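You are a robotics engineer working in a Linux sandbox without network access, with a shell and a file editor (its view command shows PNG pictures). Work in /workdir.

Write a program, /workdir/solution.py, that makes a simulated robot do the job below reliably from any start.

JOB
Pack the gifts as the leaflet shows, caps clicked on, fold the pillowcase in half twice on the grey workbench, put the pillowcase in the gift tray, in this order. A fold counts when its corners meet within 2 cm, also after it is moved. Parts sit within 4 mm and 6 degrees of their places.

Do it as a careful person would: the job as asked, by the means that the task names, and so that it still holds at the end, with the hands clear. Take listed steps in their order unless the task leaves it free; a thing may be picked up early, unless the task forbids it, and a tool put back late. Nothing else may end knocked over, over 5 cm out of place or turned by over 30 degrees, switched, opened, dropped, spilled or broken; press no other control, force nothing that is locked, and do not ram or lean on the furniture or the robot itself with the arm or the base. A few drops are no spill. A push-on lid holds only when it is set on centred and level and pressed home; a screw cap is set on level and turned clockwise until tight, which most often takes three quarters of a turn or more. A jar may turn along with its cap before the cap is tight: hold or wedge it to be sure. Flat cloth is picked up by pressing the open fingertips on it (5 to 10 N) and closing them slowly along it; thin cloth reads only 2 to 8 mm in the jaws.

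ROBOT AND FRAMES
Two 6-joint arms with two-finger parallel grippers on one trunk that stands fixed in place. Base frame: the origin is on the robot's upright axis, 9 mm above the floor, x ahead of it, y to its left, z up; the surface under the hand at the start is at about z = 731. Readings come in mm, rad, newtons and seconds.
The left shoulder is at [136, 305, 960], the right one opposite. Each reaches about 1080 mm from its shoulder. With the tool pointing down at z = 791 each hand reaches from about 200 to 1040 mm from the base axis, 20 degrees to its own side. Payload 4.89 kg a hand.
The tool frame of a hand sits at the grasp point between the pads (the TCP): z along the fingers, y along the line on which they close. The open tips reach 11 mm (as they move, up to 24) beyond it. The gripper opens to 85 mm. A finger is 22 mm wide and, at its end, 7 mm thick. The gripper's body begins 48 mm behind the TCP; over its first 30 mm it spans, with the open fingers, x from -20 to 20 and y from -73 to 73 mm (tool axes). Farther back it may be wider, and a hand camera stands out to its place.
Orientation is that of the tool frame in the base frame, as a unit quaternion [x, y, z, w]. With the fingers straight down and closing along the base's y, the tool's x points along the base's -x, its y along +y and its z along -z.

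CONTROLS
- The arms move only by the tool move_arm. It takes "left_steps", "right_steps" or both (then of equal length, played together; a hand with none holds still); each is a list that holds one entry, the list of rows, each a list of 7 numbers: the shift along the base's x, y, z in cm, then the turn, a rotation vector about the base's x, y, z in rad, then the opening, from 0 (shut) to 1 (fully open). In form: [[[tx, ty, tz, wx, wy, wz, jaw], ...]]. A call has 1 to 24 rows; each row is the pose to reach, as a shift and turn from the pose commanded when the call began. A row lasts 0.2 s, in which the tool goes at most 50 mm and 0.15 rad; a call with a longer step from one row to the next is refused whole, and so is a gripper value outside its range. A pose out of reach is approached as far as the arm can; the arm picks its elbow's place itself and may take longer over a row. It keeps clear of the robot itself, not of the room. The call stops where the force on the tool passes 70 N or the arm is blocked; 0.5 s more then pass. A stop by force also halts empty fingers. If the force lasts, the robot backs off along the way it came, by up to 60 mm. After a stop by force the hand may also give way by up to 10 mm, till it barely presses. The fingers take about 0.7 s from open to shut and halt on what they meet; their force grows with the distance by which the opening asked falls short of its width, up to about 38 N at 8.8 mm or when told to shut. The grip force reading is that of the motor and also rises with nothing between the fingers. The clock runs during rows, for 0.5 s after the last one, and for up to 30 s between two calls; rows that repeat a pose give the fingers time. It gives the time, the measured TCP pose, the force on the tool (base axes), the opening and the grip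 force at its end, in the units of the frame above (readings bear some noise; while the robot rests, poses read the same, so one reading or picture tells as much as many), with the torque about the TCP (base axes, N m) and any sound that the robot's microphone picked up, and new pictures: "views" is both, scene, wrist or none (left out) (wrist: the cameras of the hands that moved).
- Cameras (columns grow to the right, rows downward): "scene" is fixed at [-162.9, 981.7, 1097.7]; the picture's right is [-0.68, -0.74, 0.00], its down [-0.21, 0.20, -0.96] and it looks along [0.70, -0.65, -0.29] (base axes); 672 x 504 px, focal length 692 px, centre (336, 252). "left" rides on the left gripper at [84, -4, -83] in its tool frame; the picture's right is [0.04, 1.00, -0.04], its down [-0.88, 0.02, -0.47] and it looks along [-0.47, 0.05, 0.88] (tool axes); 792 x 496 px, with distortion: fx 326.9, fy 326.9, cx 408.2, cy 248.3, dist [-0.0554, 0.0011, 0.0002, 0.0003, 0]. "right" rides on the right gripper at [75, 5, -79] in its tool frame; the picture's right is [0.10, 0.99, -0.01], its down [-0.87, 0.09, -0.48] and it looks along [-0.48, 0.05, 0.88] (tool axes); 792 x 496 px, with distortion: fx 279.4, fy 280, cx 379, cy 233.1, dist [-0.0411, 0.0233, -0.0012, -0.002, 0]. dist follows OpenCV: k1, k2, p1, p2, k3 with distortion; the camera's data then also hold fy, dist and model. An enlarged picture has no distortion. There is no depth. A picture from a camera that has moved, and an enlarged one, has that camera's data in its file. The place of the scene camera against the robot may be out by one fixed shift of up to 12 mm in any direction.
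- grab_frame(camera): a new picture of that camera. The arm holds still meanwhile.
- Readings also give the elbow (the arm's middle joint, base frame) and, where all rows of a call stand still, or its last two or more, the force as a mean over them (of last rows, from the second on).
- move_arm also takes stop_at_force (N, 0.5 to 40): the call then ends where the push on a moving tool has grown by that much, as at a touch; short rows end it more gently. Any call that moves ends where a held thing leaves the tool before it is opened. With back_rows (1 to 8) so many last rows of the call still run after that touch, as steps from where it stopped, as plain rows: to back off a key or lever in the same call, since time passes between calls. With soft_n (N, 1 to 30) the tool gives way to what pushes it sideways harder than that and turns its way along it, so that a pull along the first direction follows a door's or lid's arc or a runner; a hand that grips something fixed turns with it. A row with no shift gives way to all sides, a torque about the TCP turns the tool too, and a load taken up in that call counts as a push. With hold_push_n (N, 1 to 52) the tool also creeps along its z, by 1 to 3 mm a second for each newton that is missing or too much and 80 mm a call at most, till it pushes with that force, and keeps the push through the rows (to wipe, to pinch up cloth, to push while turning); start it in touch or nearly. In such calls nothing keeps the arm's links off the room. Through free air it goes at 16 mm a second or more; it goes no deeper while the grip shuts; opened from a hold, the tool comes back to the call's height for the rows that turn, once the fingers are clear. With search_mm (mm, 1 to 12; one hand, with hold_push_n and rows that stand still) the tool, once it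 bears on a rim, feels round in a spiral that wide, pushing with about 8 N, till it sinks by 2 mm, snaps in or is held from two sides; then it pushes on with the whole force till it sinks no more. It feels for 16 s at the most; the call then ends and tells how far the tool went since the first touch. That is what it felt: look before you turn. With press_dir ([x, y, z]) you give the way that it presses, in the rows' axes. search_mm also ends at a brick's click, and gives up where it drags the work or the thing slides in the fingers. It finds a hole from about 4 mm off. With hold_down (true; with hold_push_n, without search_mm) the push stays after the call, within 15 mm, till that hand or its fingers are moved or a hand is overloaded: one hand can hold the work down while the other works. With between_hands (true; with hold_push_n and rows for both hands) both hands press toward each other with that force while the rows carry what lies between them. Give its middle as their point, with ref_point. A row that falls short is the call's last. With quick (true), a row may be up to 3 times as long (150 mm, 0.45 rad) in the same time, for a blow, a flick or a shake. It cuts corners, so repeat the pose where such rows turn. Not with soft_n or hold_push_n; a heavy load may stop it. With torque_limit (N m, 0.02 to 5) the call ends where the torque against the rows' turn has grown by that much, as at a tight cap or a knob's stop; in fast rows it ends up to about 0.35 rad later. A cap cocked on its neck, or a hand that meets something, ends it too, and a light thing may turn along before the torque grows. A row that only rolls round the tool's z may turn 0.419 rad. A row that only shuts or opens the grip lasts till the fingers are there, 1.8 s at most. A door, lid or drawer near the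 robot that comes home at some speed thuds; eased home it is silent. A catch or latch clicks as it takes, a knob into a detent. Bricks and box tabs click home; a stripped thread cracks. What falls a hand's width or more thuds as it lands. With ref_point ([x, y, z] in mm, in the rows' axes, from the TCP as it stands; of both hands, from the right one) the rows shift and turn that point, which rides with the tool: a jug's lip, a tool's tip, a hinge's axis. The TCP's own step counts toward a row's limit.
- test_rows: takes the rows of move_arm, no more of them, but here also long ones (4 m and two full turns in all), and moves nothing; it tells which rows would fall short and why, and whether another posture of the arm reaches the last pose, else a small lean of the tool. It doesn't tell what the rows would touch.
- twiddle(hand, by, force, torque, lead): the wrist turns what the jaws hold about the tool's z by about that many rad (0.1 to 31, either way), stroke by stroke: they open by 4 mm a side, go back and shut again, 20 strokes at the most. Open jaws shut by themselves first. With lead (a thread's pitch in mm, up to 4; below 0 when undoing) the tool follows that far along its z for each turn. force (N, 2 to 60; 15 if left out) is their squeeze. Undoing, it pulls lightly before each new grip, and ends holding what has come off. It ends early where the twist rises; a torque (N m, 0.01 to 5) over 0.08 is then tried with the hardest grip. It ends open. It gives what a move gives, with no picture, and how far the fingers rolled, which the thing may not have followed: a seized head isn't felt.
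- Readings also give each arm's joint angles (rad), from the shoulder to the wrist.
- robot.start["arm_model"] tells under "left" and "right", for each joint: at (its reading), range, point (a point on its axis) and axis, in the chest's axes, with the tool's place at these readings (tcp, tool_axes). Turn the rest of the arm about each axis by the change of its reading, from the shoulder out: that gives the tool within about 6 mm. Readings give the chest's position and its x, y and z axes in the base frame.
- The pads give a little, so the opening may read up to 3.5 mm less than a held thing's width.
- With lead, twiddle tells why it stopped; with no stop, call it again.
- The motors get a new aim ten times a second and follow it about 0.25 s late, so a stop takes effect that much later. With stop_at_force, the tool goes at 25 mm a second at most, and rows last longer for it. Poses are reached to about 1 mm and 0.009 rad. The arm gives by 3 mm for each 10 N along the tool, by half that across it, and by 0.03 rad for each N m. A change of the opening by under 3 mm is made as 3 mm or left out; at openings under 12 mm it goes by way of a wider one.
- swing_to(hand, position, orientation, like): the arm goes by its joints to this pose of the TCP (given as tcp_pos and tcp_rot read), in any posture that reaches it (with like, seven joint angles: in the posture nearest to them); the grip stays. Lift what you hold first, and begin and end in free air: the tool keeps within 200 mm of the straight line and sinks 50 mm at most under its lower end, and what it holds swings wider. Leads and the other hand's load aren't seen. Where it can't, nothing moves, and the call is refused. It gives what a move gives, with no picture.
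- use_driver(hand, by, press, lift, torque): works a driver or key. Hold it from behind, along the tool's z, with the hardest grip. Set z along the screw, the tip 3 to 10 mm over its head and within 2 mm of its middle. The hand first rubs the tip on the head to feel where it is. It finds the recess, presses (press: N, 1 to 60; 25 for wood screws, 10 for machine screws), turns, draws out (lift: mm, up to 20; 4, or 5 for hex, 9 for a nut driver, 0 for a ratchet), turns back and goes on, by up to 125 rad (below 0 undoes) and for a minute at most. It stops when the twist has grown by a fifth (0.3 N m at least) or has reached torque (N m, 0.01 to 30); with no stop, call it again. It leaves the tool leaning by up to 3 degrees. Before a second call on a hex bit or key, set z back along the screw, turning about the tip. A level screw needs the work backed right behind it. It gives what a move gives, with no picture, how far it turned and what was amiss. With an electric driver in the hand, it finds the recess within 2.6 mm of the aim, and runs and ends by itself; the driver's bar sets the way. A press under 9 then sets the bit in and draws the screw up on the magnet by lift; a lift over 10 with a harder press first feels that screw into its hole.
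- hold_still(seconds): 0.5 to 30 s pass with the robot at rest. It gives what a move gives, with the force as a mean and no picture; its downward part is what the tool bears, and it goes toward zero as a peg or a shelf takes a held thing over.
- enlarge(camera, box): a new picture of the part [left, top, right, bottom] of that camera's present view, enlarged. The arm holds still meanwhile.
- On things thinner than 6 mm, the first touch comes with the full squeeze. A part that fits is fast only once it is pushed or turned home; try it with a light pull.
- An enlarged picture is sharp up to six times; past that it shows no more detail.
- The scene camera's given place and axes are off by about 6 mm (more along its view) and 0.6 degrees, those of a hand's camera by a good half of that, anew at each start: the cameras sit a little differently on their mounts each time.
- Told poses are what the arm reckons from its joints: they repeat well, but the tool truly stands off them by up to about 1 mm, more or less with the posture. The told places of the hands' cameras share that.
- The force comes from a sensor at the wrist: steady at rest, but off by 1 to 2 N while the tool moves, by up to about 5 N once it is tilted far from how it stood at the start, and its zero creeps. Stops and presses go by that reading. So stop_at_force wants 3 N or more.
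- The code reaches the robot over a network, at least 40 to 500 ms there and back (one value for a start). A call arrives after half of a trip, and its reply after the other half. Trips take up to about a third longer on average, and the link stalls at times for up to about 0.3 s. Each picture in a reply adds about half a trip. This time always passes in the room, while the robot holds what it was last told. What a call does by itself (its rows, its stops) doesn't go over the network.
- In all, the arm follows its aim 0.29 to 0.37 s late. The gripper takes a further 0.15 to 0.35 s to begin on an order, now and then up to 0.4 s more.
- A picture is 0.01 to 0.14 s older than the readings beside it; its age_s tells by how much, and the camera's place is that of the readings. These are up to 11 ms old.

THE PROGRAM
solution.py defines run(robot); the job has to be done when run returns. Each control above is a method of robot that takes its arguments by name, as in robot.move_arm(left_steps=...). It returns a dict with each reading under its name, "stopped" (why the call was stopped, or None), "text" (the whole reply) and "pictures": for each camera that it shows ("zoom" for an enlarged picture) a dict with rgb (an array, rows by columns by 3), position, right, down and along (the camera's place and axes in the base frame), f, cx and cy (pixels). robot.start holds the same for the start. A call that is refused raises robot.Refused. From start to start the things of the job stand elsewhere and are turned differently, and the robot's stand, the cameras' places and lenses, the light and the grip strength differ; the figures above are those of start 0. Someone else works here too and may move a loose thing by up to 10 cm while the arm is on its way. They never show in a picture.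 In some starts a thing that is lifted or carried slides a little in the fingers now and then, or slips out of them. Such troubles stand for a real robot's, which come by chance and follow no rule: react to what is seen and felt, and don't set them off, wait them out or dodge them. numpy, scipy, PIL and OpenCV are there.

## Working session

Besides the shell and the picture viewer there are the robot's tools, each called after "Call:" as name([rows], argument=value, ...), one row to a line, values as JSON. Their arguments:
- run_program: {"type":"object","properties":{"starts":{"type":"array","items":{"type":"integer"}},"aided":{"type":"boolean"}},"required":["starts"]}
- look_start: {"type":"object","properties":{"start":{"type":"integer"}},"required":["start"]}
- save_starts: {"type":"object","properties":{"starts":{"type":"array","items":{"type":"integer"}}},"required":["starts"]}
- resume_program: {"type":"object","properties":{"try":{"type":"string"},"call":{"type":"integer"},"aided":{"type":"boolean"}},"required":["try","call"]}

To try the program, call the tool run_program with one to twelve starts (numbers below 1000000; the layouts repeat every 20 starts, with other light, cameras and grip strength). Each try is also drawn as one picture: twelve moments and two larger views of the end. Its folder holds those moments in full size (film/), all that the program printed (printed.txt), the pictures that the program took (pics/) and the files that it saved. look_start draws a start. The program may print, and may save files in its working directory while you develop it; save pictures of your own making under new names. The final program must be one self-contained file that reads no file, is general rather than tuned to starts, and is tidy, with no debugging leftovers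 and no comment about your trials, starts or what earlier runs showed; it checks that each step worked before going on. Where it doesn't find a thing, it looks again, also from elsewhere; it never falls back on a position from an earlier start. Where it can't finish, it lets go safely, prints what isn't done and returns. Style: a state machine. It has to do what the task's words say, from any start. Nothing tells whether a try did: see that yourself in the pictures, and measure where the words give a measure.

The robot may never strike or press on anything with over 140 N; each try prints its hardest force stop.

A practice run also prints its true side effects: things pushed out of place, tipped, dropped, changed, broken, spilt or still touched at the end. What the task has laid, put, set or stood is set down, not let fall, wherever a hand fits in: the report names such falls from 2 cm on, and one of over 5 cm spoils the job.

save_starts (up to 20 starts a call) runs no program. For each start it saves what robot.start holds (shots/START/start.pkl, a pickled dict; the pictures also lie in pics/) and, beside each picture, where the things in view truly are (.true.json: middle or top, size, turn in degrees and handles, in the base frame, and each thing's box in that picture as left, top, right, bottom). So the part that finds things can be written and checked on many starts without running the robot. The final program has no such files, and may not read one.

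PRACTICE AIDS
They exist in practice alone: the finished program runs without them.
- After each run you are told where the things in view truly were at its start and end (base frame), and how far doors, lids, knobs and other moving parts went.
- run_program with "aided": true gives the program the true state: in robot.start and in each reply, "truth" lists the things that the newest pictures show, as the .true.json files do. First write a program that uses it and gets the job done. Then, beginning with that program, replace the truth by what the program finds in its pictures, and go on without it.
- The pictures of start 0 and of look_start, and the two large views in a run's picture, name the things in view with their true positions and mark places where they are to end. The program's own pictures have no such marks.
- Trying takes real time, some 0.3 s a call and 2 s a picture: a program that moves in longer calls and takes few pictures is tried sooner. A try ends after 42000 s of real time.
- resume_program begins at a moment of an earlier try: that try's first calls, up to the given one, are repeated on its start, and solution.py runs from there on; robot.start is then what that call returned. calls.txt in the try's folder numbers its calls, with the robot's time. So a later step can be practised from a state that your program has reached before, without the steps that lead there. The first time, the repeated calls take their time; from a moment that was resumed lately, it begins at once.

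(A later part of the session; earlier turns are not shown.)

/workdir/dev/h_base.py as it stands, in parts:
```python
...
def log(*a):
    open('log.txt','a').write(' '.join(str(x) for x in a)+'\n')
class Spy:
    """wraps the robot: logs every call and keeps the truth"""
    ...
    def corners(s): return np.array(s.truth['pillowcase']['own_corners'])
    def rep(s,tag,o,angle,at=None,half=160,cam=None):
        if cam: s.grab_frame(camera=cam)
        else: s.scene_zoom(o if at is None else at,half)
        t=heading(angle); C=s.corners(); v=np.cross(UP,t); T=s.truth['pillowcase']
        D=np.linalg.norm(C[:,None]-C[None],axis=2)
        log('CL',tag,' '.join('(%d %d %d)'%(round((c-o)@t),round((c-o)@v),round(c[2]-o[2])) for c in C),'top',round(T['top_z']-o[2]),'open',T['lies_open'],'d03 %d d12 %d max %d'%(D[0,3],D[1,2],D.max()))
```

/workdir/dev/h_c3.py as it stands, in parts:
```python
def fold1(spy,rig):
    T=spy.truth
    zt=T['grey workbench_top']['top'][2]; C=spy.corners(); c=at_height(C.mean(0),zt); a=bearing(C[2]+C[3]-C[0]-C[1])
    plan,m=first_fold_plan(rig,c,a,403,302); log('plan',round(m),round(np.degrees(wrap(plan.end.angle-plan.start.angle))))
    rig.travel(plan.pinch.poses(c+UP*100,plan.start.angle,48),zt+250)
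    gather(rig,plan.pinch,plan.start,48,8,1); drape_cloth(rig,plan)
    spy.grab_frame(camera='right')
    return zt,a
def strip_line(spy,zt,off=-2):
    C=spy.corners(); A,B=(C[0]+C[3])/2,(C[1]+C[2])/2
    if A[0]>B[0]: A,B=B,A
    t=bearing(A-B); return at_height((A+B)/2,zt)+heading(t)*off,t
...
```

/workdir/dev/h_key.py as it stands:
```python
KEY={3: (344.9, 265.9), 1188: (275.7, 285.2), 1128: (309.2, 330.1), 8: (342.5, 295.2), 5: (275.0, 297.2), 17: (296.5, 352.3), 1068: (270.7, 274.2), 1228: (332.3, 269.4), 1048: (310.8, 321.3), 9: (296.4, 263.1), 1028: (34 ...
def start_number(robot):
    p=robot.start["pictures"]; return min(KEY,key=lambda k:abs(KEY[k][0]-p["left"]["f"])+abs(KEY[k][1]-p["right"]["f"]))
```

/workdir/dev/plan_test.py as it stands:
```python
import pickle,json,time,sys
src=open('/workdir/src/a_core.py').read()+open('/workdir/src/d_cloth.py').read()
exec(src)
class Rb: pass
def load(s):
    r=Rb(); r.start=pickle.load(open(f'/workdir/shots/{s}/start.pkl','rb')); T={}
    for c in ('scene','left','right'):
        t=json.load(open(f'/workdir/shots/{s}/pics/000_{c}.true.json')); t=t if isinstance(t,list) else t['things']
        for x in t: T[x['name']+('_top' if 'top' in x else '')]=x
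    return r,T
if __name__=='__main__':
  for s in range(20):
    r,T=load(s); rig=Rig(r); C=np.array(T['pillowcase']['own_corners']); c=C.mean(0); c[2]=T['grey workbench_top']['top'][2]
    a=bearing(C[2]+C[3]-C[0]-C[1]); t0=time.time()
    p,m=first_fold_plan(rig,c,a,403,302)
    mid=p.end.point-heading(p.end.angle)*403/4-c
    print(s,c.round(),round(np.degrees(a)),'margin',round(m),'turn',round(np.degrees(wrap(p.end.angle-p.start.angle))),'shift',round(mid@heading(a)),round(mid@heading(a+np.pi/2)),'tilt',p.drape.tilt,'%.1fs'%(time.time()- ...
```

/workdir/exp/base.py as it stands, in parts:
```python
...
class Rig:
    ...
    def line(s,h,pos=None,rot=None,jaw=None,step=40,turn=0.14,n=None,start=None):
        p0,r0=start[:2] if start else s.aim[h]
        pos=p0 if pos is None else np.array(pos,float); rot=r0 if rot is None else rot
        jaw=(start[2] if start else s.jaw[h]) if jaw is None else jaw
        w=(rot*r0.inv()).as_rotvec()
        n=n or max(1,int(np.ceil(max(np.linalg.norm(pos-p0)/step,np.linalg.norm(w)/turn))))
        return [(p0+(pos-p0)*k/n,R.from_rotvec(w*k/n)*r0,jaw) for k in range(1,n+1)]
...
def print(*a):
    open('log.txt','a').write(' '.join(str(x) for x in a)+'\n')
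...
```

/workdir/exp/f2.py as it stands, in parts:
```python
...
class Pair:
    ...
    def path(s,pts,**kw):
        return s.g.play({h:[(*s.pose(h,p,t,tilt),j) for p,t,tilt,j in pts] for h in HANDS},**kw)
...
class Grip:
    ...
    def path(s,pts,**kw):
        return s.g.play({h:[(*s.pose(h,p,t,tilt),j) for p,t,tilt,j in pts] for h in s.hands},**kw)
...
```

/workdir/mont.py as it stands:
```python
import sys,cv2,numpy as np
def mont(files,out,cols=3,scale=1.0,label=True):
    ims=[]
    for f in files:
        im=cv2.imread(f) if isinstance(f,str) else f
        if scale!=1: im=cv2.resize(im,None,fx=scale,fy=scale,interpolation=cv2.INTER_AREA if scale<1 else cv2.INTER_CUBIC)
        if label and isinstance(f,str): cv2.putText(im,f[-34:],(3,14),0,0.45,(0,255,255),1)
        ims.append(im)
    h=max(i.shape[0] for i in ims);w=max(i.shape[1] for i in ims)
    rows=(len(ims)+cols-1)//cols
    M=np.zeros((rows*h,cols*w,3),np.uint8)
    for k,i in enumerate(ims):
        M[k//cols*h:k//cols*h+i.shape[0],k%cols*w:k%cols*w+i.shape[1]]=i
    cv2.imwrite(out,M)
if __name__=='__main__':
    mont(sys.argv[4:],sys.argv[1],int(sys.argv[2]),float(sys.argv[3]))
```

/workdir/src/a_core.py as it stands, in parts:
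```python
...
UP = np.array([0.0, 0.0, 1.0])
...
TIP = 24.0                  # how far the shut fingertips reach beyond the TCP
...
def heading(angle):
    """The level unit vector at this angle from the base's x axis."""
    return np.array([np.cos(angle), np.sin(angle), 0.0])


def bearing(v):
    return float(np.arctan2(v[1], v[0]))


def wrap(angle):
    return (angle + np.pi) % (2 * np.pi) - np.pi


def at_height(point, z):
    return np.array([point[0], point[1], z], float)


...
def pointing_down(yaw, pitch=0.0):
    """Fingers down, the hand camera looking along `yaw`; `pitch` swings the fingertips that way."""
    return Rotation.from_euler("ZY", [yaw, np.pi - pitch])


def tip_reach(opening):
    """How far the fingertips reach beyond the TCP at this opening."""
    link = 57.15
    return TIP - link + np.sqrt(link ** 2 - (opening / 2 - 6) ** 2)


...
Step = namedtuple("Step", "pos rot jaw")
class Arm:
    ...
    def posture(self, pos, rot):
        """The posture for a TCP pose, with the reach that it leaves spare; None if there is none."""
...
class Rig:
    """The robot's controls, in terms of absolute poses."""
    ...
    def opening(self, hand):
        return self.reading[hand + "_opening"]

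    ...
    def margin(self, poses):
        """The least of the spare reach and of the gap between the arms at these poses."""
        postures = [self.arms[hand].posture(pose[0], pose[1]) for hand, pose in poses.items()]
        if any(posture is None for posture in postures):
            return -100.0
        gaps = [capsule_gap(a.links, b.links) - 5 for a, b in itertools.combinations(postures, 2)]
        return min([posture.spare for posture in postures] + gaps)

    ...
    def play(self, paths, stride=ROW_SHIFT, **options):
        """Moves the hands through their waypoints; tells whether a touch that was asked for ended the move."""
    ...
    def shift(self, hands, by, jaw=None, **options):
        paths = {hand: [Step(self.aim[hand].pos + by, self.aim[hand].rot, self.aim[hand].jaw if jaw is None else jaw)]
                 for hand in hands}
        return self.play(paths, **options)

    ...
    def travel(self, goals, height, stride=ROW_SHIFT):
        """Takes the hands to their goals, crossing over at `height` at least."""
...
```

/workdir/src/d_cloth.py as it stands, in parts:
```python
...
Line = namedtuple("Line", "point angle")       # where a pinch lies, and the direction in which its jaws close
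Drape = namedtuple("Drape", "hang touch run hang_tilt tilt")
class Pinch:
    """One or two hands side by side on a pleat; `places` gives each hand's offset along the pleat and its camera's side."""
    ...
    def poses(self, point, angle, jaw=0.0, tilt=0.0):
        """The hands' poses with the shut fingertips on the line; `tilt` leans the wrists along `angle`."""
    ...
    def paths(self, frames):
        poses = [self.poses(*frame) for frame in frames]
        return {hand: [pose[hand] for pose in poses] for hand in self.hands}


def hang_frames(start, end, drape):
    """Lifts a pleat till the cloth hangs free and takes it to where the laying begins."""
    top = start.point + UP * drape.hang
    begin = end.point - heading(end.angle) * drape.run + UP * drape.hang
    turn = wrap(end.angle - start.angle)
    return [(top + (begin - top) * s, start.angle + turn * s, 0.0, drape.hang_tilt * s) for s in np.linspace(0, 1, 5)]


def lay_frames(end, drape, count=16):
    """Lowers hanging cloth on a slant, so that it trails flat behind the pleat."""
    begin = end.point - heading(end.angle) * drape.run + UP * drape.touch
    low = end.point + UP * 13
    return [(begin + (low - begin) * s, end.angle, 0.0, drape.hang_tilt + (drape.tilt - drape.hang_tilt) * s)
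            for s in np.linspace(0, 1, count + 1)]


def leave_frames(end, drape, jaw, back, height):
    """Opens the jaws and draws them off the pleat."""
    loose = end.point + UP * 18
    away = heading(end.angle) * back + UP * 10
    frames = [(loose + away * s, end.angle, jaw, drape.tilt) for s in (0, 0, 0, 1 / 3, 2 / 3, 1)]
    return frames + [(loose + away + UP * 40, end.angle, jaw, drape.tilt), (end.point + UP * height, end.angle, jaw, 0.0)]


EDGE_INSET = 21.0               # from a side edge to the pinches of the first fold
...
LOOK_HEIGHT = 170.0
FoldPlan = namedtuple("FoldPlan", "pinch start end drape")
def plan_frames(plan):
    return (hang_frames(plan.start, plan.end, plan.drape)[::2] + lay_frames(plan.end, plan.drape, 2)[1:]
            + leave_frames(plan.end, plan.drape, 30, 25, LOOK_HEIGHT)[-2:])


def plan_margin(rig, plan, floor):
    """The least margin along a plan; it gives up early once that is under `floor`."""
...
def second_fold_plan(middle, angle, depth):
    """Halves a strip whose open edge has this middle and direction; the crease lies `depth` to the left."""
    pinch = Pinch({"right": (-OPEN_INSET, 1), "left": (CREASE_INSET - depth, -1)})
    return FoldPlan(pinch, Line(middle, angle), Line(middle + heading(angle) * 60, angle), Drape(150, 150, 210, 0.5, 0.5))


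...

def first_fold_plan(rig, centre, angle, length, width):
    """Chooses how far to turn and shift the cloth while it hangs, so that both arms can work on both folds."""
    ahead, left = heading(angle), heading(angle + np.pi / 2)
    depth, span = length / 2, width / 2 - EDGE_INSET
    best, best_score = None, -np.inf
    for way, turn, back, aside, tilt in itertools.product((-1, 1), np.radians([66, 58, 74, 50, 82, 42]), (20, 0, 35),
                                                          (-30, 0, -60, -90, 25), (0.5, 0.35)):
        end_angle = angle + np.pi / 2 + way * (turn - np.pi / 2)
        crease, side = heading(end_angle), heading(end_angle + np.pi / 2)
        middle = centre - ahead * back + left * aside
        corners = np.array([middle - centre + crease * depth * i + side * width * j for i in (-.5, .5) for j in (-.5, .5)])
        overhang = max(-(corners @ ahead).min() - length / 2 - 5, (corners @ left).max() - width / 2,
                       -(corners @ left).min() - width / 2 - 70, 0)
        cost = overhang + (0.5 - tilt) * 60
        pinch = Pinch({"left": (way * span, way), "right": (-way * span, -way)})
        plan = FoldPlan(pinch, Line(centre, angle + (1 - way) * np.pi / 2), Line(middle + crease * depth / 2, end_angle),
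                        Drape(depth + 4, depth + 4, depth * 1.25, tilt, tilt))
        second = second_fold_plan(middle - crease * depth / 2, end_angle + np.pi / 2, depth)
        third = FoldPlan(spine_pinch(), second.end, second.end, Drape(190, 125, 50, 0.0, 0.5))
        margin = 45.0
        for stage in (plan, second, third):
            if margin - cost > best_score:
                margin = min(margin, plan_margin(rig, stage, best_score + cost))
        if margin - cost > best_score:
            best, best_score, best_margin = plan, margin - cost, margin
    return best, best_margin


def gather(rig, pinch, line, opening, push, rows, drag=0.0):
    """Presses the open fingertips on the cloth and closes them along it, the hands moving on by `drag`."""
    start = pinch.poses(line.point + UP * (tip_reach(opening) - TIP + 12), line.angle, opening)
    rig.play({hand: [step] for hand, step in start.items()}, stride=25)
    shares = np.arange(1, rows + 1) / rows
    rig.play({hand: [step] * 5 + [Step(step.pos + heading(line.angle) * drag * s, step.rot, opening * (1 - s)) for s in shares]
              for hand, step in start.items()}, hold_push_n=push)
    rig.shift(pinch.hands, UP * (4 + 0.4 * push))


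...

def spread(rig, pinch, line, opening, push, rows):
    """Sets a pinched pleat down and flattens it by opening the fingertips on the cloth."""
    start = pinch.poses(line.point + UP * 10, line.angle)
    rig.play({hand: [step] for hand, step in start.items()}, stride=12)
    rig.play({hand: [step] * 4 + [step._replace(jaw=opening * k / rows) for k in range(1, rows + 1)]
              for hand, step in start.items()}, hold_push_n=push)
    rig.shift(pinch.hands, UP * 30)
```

```bash
cd /workdir; for d in $(ls -d runs/022* | sort -V); do echo $d; grep CL $d/log.txt | sed -E 's/ open [0-9.]+//; s/ max [0-9]{3}//' | cut -c4-150 | awk '/^  L/{printf " %s",$0;next} {printf "\n%s",$0}' | awk '!/^laid/ || !s++' | awk '!/^flat/ || f++<2' ; echo; done; python3 - <<'EOF'
import glob,sys; sys.path.insert(0,'.')
from mont import *
fs=[]
for s in (16,17,0,1088):
    f=sorted(glob.glob(f'runs/022_start{s}/pics/*.png')); f=[x for x in f if '000_' not in x]; fs+= f[2:5]+f[-3:-1]
mont(fs,'v/a.jpg',5,.5)
EOF
```

```text
runs/022_start0

(10, 6, 35, 175, (90, 70, 1))
flat (-152 -1 1) (148 -1 1) (157 1 3) (-145 1 2) top 16 d03 7 d12 8
pleat [4.3, 4.3] [4.3, 3.9] (-93 3 1) (91 -9 1) (97 -8 3) (-78 1 2) top 85 d03 14 d12 6   L 10 D 8
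flat (-95 1 1) (91 -3 1) (93 3 3) (-81 -1 2) top 27 d03 13 d12 6
pleat [7.0, 3.5] [7.0, 3.5] (-35 -5 1) (27 -2 1) (32 6 2) (-24 -7 8) top 95 d03 12 d12 10 max 67   L -8 D -0
pleat [9.0, 3.9] [9.0, 3.9] (-7 0 28) (-1 -7 23) (5 2 25) (-12 -3 51) top 101 d03 23 d12 11 max 31   L 1 D -7
pleat [9.4, 9.4] [9.4, 9.0] (-20 -1 38) (0 -7 40) (2 0 40) (-13 5 52) top 98 d03 16 d12 7 max 22   L 5 D -15
f2 (-28 -29 1) (-18 -37 1) (-9 -27 1) (-12 -22 3) top 36 d03 17 d12 13 max 18
tent 3.9 (-17 -17 46) (-2 -12 57) (-49 -10 1) (-20 -8 60) top 130 d03 16 d12 73 max 73
laid (-18 -9 1) (-14 -11 1) (-46 -7 1) (-39 2 1) top 41 d03 23 d12 32 max 32

runs/022_start2

(10, 4, 22, 150, (90, 85, 0))
flat (-152 -1 1) (148 -1 1) (157 1 3) (-145 1 3) top 16 d03 7 d12 8
pleat [6.7, 3.6] [6.7, 3.6] (-93 2 1) (94 -1 1) (100 2 3) (-83 3 3) top 87 d03 10 d12 7   L 2 D 9
flat (-90 1 1) (86 -2 1) (92 2 3) (-79 -1 2) top 40 d03 11 d12 8
pleat [15.1, 9.5] [15.1, 9.5] (-20 6 3) (18 4 1) (24 8 1) (-13 -1 15) top 101 d03 15 d12 7 max 43   L -4 D 5
pleat [7.3, 8.1] [7.3, 8.1] (-1 4 48) (5 -6 44) (10 1 54) (-3 -7 54) top 119 d03 12 d12 13 max 15   L 1 D 6
pleat [12.0, 6.7] [12.0, 6.7] (0 0 53) (4 -5 57) (8 6 66) (-3 -2 60) top 116 d03 8 d12 15 max 16   L -1 D 5
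f2 (3 0 2) (17 -4 2) (29 7 1) (8 -3 6) top 55 d03 6 d12 16 max 26
tent 0.0 (-57 -13 1) (-47 -19 2) (-38 -4 1) (-52 -15 6) top 47 d03 7 d12 17 max 20
laid (-61 -12 1) (-53 -17 2) (-43 -4 1) (-57 -15 6) top 46 d03 7 d12 16 max 19

runs/022_start7

(10, 4, 35, 175, (50, 85, 1))
flat (153 3 3) (-149 2 3) (-149 -2 1) (152 -3 1) top 13 d03 6 d12 3
pleat [4.4, 3.7] [4.4, 3.3] (93 8 3) (-100 -1 3) (-109 -7 1) (93 1 1) top 84 d03 7 d12 10   L 8 D -12
flat (110 4 3) (-103 3 3) (-110 -3 1) (112 -4 1) top 42 d03 8 d12 9
pleat [5.5, 8.9] [5.2, 9.2] (48 6 2) (-47 4 3) (-61 -1 1) (47 -2 1) top 109 d03 8 d12 15   L 1 D -6
f2 (-60 9 1) (-71 7 5) (-88 0 1) (-74 -3 2) top 31 d03 17 d12 18 max 29
tent 7.8 (0 8 94) (-39 -10 105) (-17 0 70) (-7 -3 82) top 151 d03 17 d12 43 max 44
laid (-8 11 2) (-42 6 14) (-58 0 6) (-19 -8 1) top 41 d03 22 d12 19 max 51

runs/022_start9

(14, 4, 35, 175, (50, 70, 1))
flat (154 3 3) (-149 2 3) (-149 -2 1) (152 -3 1) top 15 d03 6 d12 4
pleat [4.6, 4.2] [4.6, 3.4] (93 8 3) (-102 -5 4) (-111 -12 1) (95 1 1) top 83 d03 7 d12 11   L 13 D -12
flat (109 4 3) (-100 4 4) (-109 -4 1) (108 -4 1) top 47 d03 7 d12 12
pleat [8.4, 3.0] [8.4, 3.0] (52 6 4) (-54 6 6) (-66 -2 1) (50 -1 2) top 111 d03 8 d12 15   L 0 D -9
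pleat [8.0, 3.4] [8.0, 3.4] (34 4 4) (-34 2 11) (-46 -3 1) (32 -5 2) top 118 d03 9 d12 15 max 80   L -0 D -7
pleat [12.2, 6.5] [12.2, 6.1] (24 9 8) (-37 -3 11) (-47 -7 1) (20 -2 3) top 110 d03 12 d12 14 max 73   L 9 D -20
f2 (-44 8 1) (-57 -3 7) (-68 -9 1) (-51 -4 3) top 35 d03 13 d12 13 max 28
tent 6.5 (-8 13 78) (-22 -2 73) (-18 -4 57) (-15 -1 71) top 148 d03 17 d12 16 max 29
laid (-15 10 1) (-64 -5 9) (-27 -6 1) (-20 -4 1) top 49 d03 15 d12 37 max 51

runs/022_start12

(10, 4, 50, 190, (100, 85, 1))
flat (154 1 2) (-147 0 2) (-150 0 0) (151 -1 0) top 12 d03 4 d12 3
pleat [3.6, 3.6] [3.2, 3.6] (93 7 2) (-87 -3 2) (-92 -4 0) (94 3 0) top 87 d03 4 d12 6   L 8 D 4
flat (94 2 2) (-88 0 1) (-93 0 0) (95 -2 0) top 40 d03 4 d12 4
pleat [7.6, 3.6] [7.6, 3.6] (56 0 53) (-29 0 6) (-37 1 0) (38 -7 0) top 111 d03 56 d12 9   L -4 D 14
pleat [10.0, 9.2] [10.0, 9.6] (24 6 18) (-9 -3 18) (-9 -2 8) (18 -10 4) top 96 d03 22 d12 10 max 35   L 1 D 12
pleat [12.0, 3.6] [12.0, 3.6] (40 3 48) (9 -4 2) (8 2 0) (29 -17 19) top 86 d03 36 d12 7 max 57   L -6 D 43
f2 (0 11 0) (-132 -1 0) (-121 0 3) (-19 -11 2) top 39 d03 29 d12 11
tent 4.0 (59 -38 51) (-70 -38 0) (-49 -37 1) (27 -42 48) top 143 d03 32 d12 21
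laid (69 -7 0) (-71 -37 0) (-50 -36 1) (30 -25 0) top 46 d03 42 d12 21

runs/022_start14

(14, 4, 35, 175, (70, 85, 1))
flat (-152 0 0) (149 -1 0) (156 1 3) (-145 0 2) top 16 d03 7 d12 8
pleat [4.8, 8.7] [4.8, 4.4] (-92 6 0) (91 -8 1) (96 -5 3) (-79 4 2) top 86 d03 13 d12 6   L 11 D 8
flat (-92 1 0) (87 -3 1) (92 3 3) (-78 -1 2) top 45 d03 14 d12 7
pleat [13.7, 6.5] [13.7, 4.0] (-34 1 1) (59 -10 0) (55 0 2) (-22 -8 11) top 107 d03 18 d12 10 max 93   L 1 D 29
pleat [8.7, 7.2] [8.7, 7.2] (-18 2 27) (7 -9 28) (-2 4 47) (-10 -4 36) top 104 d03 13 d12 24 max 27   L 1 D -12
pleat [10.1, 14.4] [8.7, 14.4] (-4 -5 37) (9 -13 40) (-3 16 56) (-9 -8 52) top 112 d03 16 d12 35 max 35   L -7 D -3
f2 (-12 -6 3) (-1 -12 1) (27 23 5) (4 -5 14) top 43 d03 19 d12 44 max 48
tent 12.0 (-5 2 38) (4 -9 30) (-6 24 53) (-32 -13 0) top 139 d03 48 d12 41 max 69
laid (21 7 0) (31 -15 0) (37 26 3) (-30 -17 12) top 50 d03 56 d12 41 max 80

runs/022_start16

(6, 6, 35, 175, (90, 85, 1))
flat (-153 -2 1) (148 0 1) (158 0 4) (-144 2 2) top 17 d03 10 d12 9
pleat [4.0, 6.8] [4.0, 3.5] (-101 -3 1) (88 6 1) (94 8 4) (-89 0 3) top 87 d03 12 d12 7   L -8 D -4
flat (-106 -1 1) (101 -2 1) (107 2 4) (-94 1 3) top 50 d03 12 d12 8
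pleat [4.0, 4.0] [4.0, 3.2] (-44 1 1) (44 -4 1) (47 1 2) (-34 0 9) top 129 d03 12 d12 6 max 91   L 2 D 6
f2 (-71 -4 3) (-70 -15 1) (-63 -9 1) (-57 -1 7) top 32 d03 15 d12 8 max 19
tent 10.0 (-43 -12 62) (-33 -23 57) (-29 -25 52) (-45 -10 77) top 145 d03 15 d12 6 max 33
laid (-65 -3 1) (-51 -45 1) (-15 -14 1) (-55 1 3) top 43 d03 10 d12 47 max 51

runs/022_start17

(10, 2, 35, 175, (70, 70, 1))
flat (-152 0 1) (150 -1 1) (156 1 4) (-145 0 2) top 17 d03 6 d12 7
pleat [4.1, 4.4] [4.1, 4.4] (-97 -1 1) (96 -11 1) (99 -7 4) (-85 1 2) top 86 d03 12 d12 5   L 9 D 7
flat (-137 -2 1) (134 -3 1) (136 3 4) (-125 2 2) top 33 d03 12 d12 6
pleat [4.1, 3.7] [4.1, 3.1] (-78 0 1) (79 -2 1) (80 6 3) (-66 1 2) top 101 d03 11 d12 7   L -2 D 7
f2 (-101 -1 5) (-102 -5 1) (-91 6 1) (-87 2 7) top 31 d03 15 d12 15 max 17
tent 5.4 (-33 -2 83) (-5 -3 60) (-1 8 63) (-25 0 98) top 147 d03 17 d12 12 max 43
laid (-67 -3 15) (-21 -10 1) (-20 3 2) (-53 -1 21) top 43 d03 14 d12 13 max 48

runs/022_start18

(6, 4, 22, 150, (70, 70, 0))
flat (-152 0 0) (150 -2 1) (156 2 3) (-146 0 3) top 16 d03 6 d12 7
pleat [3.5, 3.5] [3.5, 3.5] (-117 -18 0) (91 4 1) (95 8 4) (-98 -11 2) top 83 d03 19 d12 6   L -20 D -15
flat (-108 -2 0) (100 -3 1) (104 3 3) (-88 2 1) top 45 d03 21 d12 8
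pleat [4.7, 10.5] [4.7, 10.5] (-50 8 0) (31 2 0) (30 10 1) (-22 8 11) top 106 d03 30 d12 7 max 81   L 2 D -5
f2 (-79 9 0) (-60 7 2) (-53 17 0) (-48 13 3) top 33 d03 30 d12 12 max 30
tent 8.2 (-13 -1 48) (-11 -9 58) (-6 -3 50) (-37 -10 85) top 143 d03 45 d12 11 max 47
laid (6 1 1) (21 -14 2) (52 -2 6) (-55 -26 0) top 43 d03 66 d12 33

runs/022_start1028

(10, 4, 50, 190, (80, 60, 1))
flat (-151 0 0) (149 -1 1) (156 1 3) (-146 0 2) top 16 d03 6 d12 7
pleat [4.0, 4.8] [4.0, 4.8] (-93 1 0) (94 -6 1) (99 -3 4) (-78 -2 2) top 87 d03 15 d12 6   L 4 D 11
flat (-104 1 0) (98 -2 1) (103 2 3) (-89 -1 2) top 46 d03 15 d12 7
pleat [7.6, 4.4] [7.6, 4.0] (-38 5 1) (33 1 1) (36 6 2) (-28 -1 12) top 107 d03 15 d12 6 max 74   L -1 D 2
pleat [8.4, 12.0] [8.4, 12.0] (-9 -1 13) (13 -4 23) (18 6 31) (-11 -6 28) top 113 d03 15 d12 13 max 33   L -5 D 6
pleat [7.2, 3.2] [6.1, 3.2] (-19 -3 56) (-12 -7 47) (6 7 52) (-15 -16 80) top 87 d03 27 d12 23 max 41   L -10 D -20
f2 (14 5 26) (9 -1 15) (17 3 6) (44 -10 26) top 42 d03 33 d12 12 max 37

runs/022_start1068

(14, 4, 22, 150, (80, 78, 1))
flat (-151 0 0) (150 -2 1) (155 2 3) (-146 0 3) top 17 d03 6 d12 6
pleat [4.5, 3.5] [3.8, 3.5] (-89 9 0) (93 4 1) (95 9 3) (-79 6 2) top 84 d03 10 d12 5   L 1 D 10
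flat (-101 3 0) (99 -2 1) (101 2 3) (-92 -3 2) top 46 d03 10 d12 5
pleat [3.8, 3.8] [3.8, 3.8] (-39 5 0) (38 -3 1) (41 3 2) (-29 -4 9) top 126 d03 16 d12 7 max 80   L 1 D 5
f2 (-67 7 2) (-68 -3 1) (-58 13 0) (-53 0 6) top 39 d03 16 d12 18 max 18
tent 5.1 (-12 3 62) (-14 -13 55) (-9 -1 46) (-26 -6 82) top 143 d03 25 d12 16 max 40
laid (-71 -4 0) (-35 -14 0) (-19 -1 7) (-77 -10 17) top 37 d03 19 d12 21 max 59

runs/022_start1088

(6, 2, 35, 175, (50, 78, 0))
flat (-151 -1 0) (148 -1 0) (156 1 3) (-145 1 2) top 16 d03 6 d12 9
pleat [4.4, 2.8] [4.4, 2.8] (-94 4 0) (89 8 1) (93 10 3) (-79 3 2) top 85 d03 15 d12 5   L -5 D 5
flat (-95 2 0) (89 -2 1) (93 2 3) (-80 -2 2) top 50 d03 15 d12 5
pleat [4.4, 3.7] [4.4, 3.7] (-27 4 1) (28 -3 2) (35 3 5) (-18 -4 11) top 122 d03 15 d12 9 max 62   L -0 D 9
pleat [6.4, 8.1] [6.4, 8.1] (-14 4 41) (11 -3 35) (18 2 40) (-10 -4 48) top 100 d03 11 d12 10 max 32   L 0 D 2
f2 (-16 4 3) (-18 -4 2) (-16 3 0) (-3 -3 5) top 39 d03 15 d12 7 max 15
tent 6.9 (-8 -2 63) (0 -10 60) (2 -2 60) (-13 -6 72) top 134 d03 11 d12 8 max 20
laid (-50 -2 2) (-49 -9 1) (-43 0 0) (-49 -5 6) top 54 d03 4 d12 11 max 11
```

View /workdir/v/a.jpg

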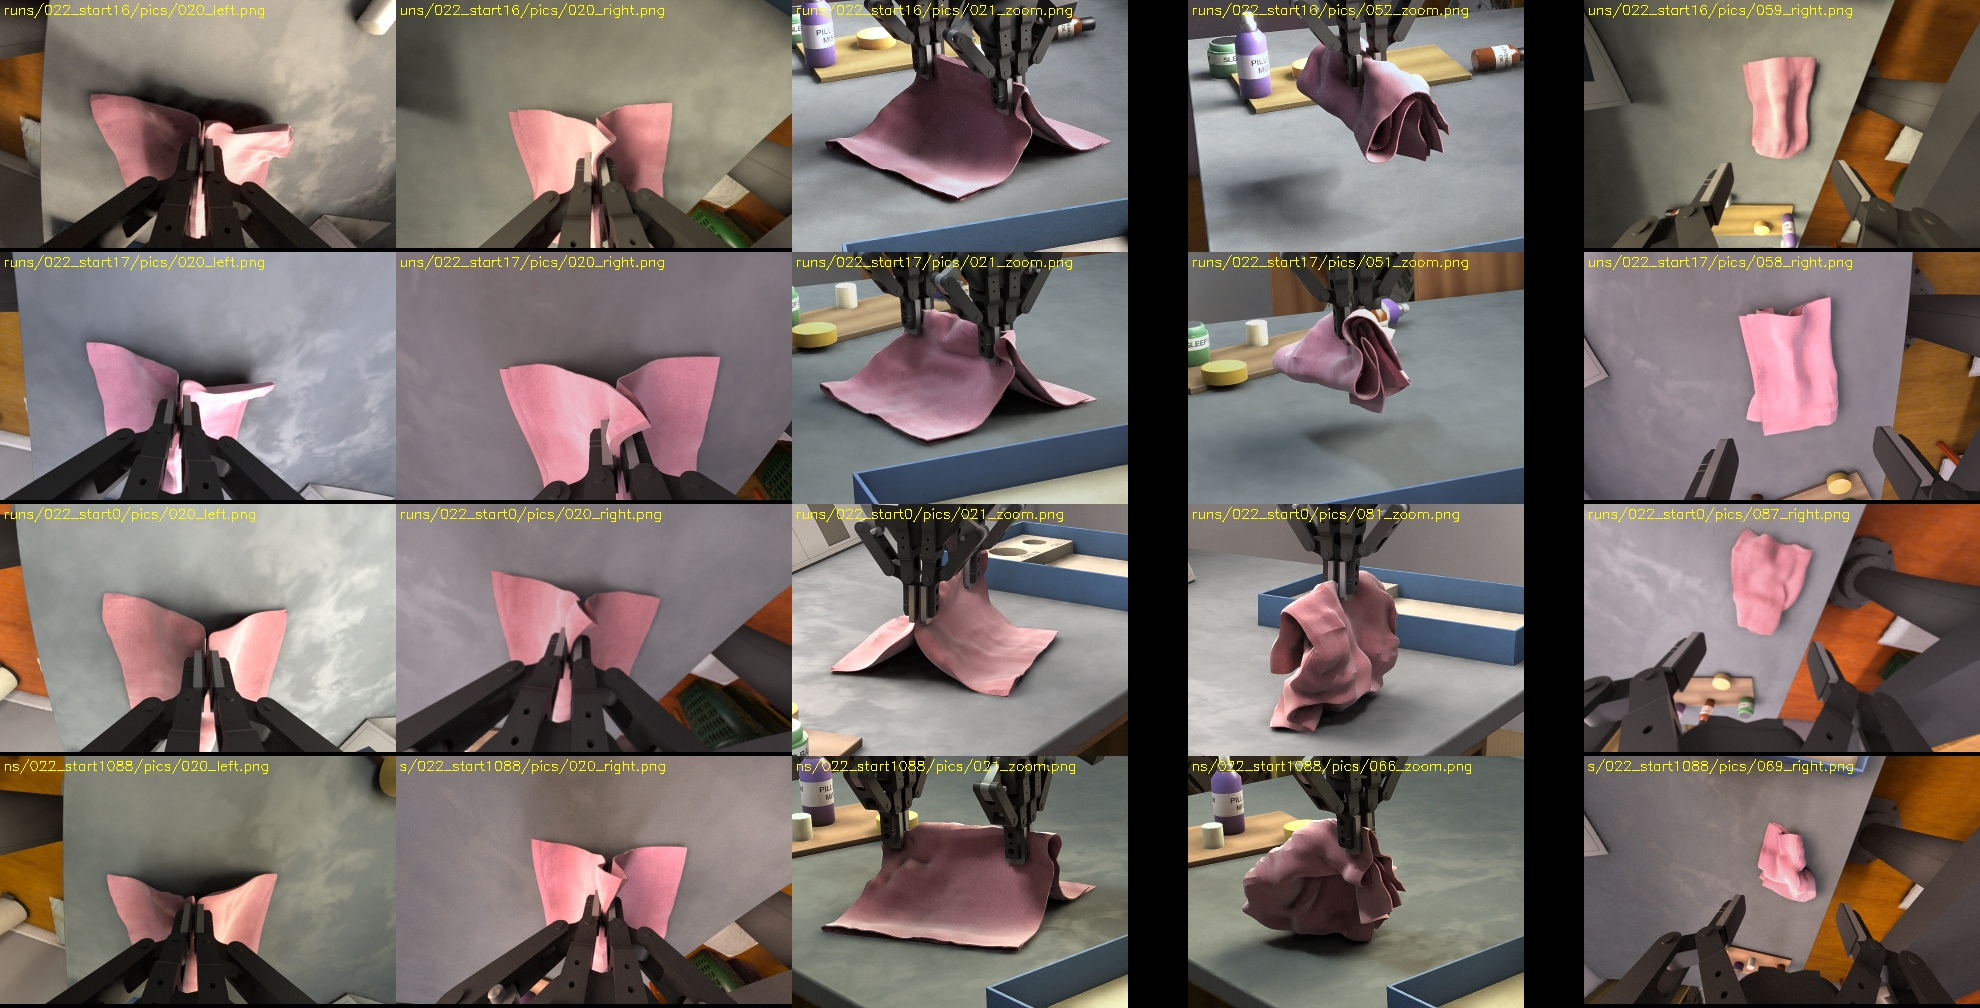

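```bash
cd /workdir && cat > dev/plan_dbg.py <<'EOF'
import sys; sys.path.insert(0,'dev')
from plan_test import *
for s in (7,9,12,0,2):
    r,T=load(s); rig=Rig(r); C=np.array(T['pillowcase']['own_corners']); c=C.mean(0); c[2]=T['grey workbench_top']['top'][2]
    a=bearing(C[2]+C[3]-C[0]-C[1])
    print(s,c.round(),round(np.degrees(a)))
    ahead,left=heading(a),heading(a+np.pi/2); depth=201.5; span=130
    way=-1
    for turn in np.radians([50,58,66,74]):
        end_angle=a+np.pi/2+way*(turn-np.pi/2); crease=heading(end_angle); middle=c-ahead*20-left*10
        pinch=Pinch({"left":(way*span,way),"right":(-way*span,-way)})
        plan=FoldPlan(pinch,Line(c,a+(1-way)*np.pi/2),Line(middle+crease*depth/2,end_angle),Drape(depth+4,depth+4,depth*1.25,.5,.5))
        second=second_fold_plan(middle-crease*depth/2,end_angle+np.pi/2,depth)._replace(pinch=Pinch({'right':(-23,1),'left':(-152,-1)}))
        out=[]
        for st in (plan,second):
            o=[]
            for f in plan_frames(st):
                P=st.pinch.poses(*f)
                ps={h:rig.arms[h].posture(p.pos,p.rot) for h,p in P.items()}
                o.append(('%d'%rig.margin(P) if all(ps.values()) else 'X'))
            out.append(' '.join(o))
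        print('  ',way,round(np.degrees(turn)),' | '.join(out))
EOF
python3 dev/plan_dbg.py; grep -h hold_push runs/022_start{1068,14,17,16}/log.txt | grep -v "': 8}" | grep " l:" | awk 'NR%4==1' | cut -c1-260 | head
```

```text
7 [692. -95. 743.] -10
   -1 50 119 81 21 107 96 94 101 | 28 30 33 28 21 19 25
   -1 58 119 77 8 96 85 83 90 | 37 37 38 37 36 35 36
   -1 66 119 74 X 85 76 74 80 | 39 39 39 39 39 39 39
   -1 74 119 72 X 77 70 63 59 | 40 40 40 40 40 40 39
9 [ 686. -136.  744.] -16
   -1 50 93 55 X 104 93 91 97 | 31 32 35 31 24 22 28
   -1 58 93 52 X 93 83 80 75 | 38 38 38 38 36 36 37
   -1 66 93 49 X 76 74 73 53 | 39 40 40 39 39 39 39
   -1 74 93 47 X 54 63 53 31 | 40 40 40 40 39 40 40
12 [ 598. -163.  740.] -15
   -1 50 147 107 48 112 101 98 106 | 27 29 32 26 17 13 23
   -1 58 147 103 34 100 89 86 94 | 36 37 37 36 33 31 36
   -1 66 147 100 22 89 79 77 84 | 39 39 39 39 39 39 39
   -1 74 147 98 11 80 72 70 76 | 40 40 40 40 40 40 40
0 [683. 194. 731.] 12
   -1 50 75 151 116 105 90 87 99 | 25 26 21 26 20 19 22
   -1 58 75 145 105 94 80 77 88 | 36 36 30 36 35 34 35
   -1 66 75 139 95 84 73 71 79 | 39 39 39 39 39 39 39
   -1 74 75 133 86 76 54 40 73 | 39 39 39 39 39 40 39
2 [514. -59. 739.] -8
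   -1 50 171 159 124 114 100 96 108 | 36 36 37 35 29 26 34
   -1 58 171 148 113 102 88 84 96 | 39 39 39 39 38 38 38
   -1 66 171 139 103 91 78 76 86 | 40 40 40 40 40 40 40
   -1 74 171 132 93 82 71 70 77 | 40 40 40 40 40 40 40
  [12] t=41.8 real=191 {'hold_push_n': 14} l:[561.9, 165.8, 776.5] F[1.9, -0.1, 14.5] T[-0.1, -0.16, 0.01] o3.5 g16.2 r:[618.2, 52.5, 776.6] F[0.6, 2.1, 13.1] T[-0.06, -0.11, 0.0] o6.4 g24.0  
  [17] t=47.7 real=234 {'hold_push_n': 6} l:[630.7, 214.4, 776.0] F[0.1, 0.1, 0.1] T[-0.02, 0.03, 0.02] o75.6 g0.0 r:[699.4, 91.2, 775.1] F[-0.8, 0.5, 0.7] T[-0.07, -0.11, 0.02] o74.9 g0.0  
  [41] t=86.1 real=476 {'hold_push_n': 6} l:[642.1, 206.7, 773.8] F[0.5, 0.4, 0.5] T[-0.03, 0.09, -0.01] o75.2 g0.3 r:[696.6, 77.1, 772.5] F[-0.4, -0.2, 0.6] T[0.02, -0.06, 0.01] o74.9 g0.1  
  [24] t=58.8 real=280 {'hold_push_n': 10} l:[549.1, 142.9, 760.8] F[2.6, 0.6, 9.1] T[0.01, 0.06, -0.01] o4.1 g25.7 r:[603.3, 15.3, 761.1] F[1.2, 0.4, 9.6] T[-0.08, -0.04, -0.01] o4.1 g25.8  
```

```bash
cd /workdir && python3 - <<'EOF'
s=open('src/d_cloth.py').read()
a=s.index('def first_fold_plan'); b=s.index('def gather')
s=s[:a]+'''def first_fold_plan(rig, centre, angle, length, width):
    """Chooses how far to turn and shift the cloth while it hangs, so that both arms can work on both folds."""
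    ahead, left = heading(angle), heading(angle + np.pi / 2)
    depth, span = length / 2, width / 2 - EDGE_INSET
    pinch = Pinch({"left": (-span, -1), "right": (span, 1)})
    best, best_score = None, -np.inf
    for run, hang_tilt, back, turn in itertools.product((1.25, 1.1), (0.5, 0.65, 0.8), (20, 0, 35),
                                                        np.radians([66, 58, 74, 50])):
        end_angle = angle + np.pi - turn
        crease, side = heading(end_angle), heading(end_angle + np.pi / 2)
        middle = centre - ahead * back - left * 25
        overhang = back + abs(crease @ ahead) * depth / 2 + abs(side @ ahead) * width / 2 - length / 2 - 5
        cost = max(overhang, 0) + (hang_tilt - 0.5) * 20 + (1.25 - run) * 40
        plan = FoldPlan(pinch, Line(centre, angle + np.pi), Line(middle + crease * depth / 2, end_angle),
                        Drape(depth + 4, depth + 4, depth * run, hang_tilt, 0.5))
        margin = 30.0
        for stage in (plan, second_fold_plan(middle - crease * depth / 2, end_angle + np.pi / 2, depth)):
            if margin - cost > best_score:
                margin = min(margin, plan_margin(rig, stage, best_score + cost))
        if margin - cost > best_score:
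            best, best_score, best_margin = plan, margin - cost, margin
    return best, best_margin


'''+s[b:]
a=s.index('def spread')
s=s[:a]+'''def spread(rig, pinch, line, opening, push, drag=0.0):
    """Presses a pinched pleat down and flattens it by opening the fingertips on the cloth."""
    hand, = pinch.hands
    rig.play({hand: [rig.aim[hand]] * 6}, hold_push_n=push)
    start = rig.aim[hand]
    rig.play({hand: [Step(start.pos + UP * (tip_reach(opening * s) - TIP) + heading(line.angle) * drag * s, start.rot, opening * s)
                     for s in np.linspace(0.2, 1, 12)]})
    rig.shift(pinch.hands, UP * 40)
'''
open('src/d_cloth.py','w').write(s)
EOF
sed -i "s/'tilt',p.drape.tilt/'tilt',p.drape.hang_tilt,round(p.drape.run)/" dev/plan_test.py; python3 dev/plan_test.py | cut -c1-90 | grep -v "30 turn -66 shift -20 -25 tilt 0.5 252"
python3 - <<'EOF'
s=open('/workdir/dev/h_c3.py').read()
open('/workdir/dev/h_folds.py','w').write(s[:s.index('def run')]+'''
def fold2(spy,rig,zt,F,n,a0,b0,off,w=75):
    mid,t=strip_line(spy,zt,off)
    plan=second_fold_plan(mid,t,206.5); P=Pinch({'right':(-a0,1),'left':(-b0,-1)}); plan=plan._replace(pinch=P)
    rig.travel(P.poses(mid+UP*130,t,w),zt+100); spy.grab_frame(camera='left'); spy.grab_frame(camera='right')
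    gather(rig,P,plan.start,w,F,n)
    rig.play(P.paths([(mid+UP*55,t)]),stride=15,views='wrist')
    C=spy.corners()-mid; v=heading(t+np.pi/2); L=(C[0]+C[3]-C[1]-C[2])@v/2; D=C.sum(0)@heading(t)/2; J=[rig.opening(h) for h in P.hands]
    rig.play(P.paths(hang_frames(plan.start,plan.end,plan.drape)),stride=25)
    rig.play(P.paths(lay_frames(plan.end,plan.drape)),stride=25)
    rig.play(P.paths(leave_frames(plan.end,plan.drape,28,25,LOOK_HEIGHT)))
    spy.rep('f2 L %.0f D %.0f %s'%(L,D,J),plan.end.point,t,cam='right')
    rig.travel({'left':Step(np.array([380,430,zt+300.]),pointing_down(0),85)},zt+200)
    return t
''')
EOF
cat > dev/h_c4.py <<'EOF'
def run(robot):
    spy=Spy(robot); rig=Rig(spy); k=start_number(robot); i=[16,17,18,1028,1068,1088,0,2,7,9,12,14].index(k)
    V=[(14,4,23,152,-2),(14,4,23,152,1),(14,2,30,165,0)][i%3],[(75,25,15),(75,40,15),(85,25,20),(65,25,15)][i%4]
    log('CL',V)
    zt,a=fold1(spy,rig); t=fold2(spy,rig,zt,*V[0]); w,ca,e=V[1]
    C=at_height(spy.corners().mean(0),zt)
    P=Pinch({'right':(-ca,-1)}); L=Line(C+heading(t)*(e+w/2),t)
    rig.travel(P.poses(L.point+UP*100,t,w),zt+150)
    gather(rig,P,L,w,14,3)
    spy.rep('pinch %.1f'%rig.opening('right'),L.point,t)
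    tr=spy.truth['gift tray_top']; ta=np.radians(tr['yaw']); ta=a+wrap(4*(ta-a))/4; o=np.array(tr['top']); f=heading(ta)
    E=Line(o+f*(tr['size'][1]/2-22)+heading(ta+np.pi/2)*(72-e-w/2),ta-np.pi/2)
    beg=E.point-f*150+UP*200; turn=wrap(E.angle-t)
    top=L.point+UP*200+heading(t-np.pi/2)*60
    rig.play(P.paths([(top+(beg-top)*s,t+turn*s) for s in np.linspace(0,1,5)]),stride=25)
    spy.rep('hang %.1f'%rig.opening('right'),beg,E.angle,beg-UP*80,190)
    rig.play(P.paths([(beg+(E.point+UP*10-beg)*s,E.angle) for s in np.linspace(0,1,16)]))
    spy.rep('down',E.point,E.angle,cam='right')
    spread(rig,P,E,w,8)
    rig.travel({'right':Step(o+UP*220+f*20,pointing_down(ta),85)},zt+200)
    spy.rep('tray',E.point,E.angle,cam='right')
EOF
cat src/a_core.py src/d_cloth.py dev/h_base.py dev/h_key.py dev/h_folds.py dev/h_c4.py > solution.py
```

```text
7 [692. -95. 743.] -10 margin 30 turn -58 shift -20 -25 tilt 0.65 252 0.0s
9 [ 686. -136.  744.] -16 margin 30 turn -58 shift -20 -25 tilt 0.8 252 0.1s
12 [ 598. -163.  740.] -15 margin 28 turn -58 shift -20 -25 tilt 0.5 252 0.0s
```

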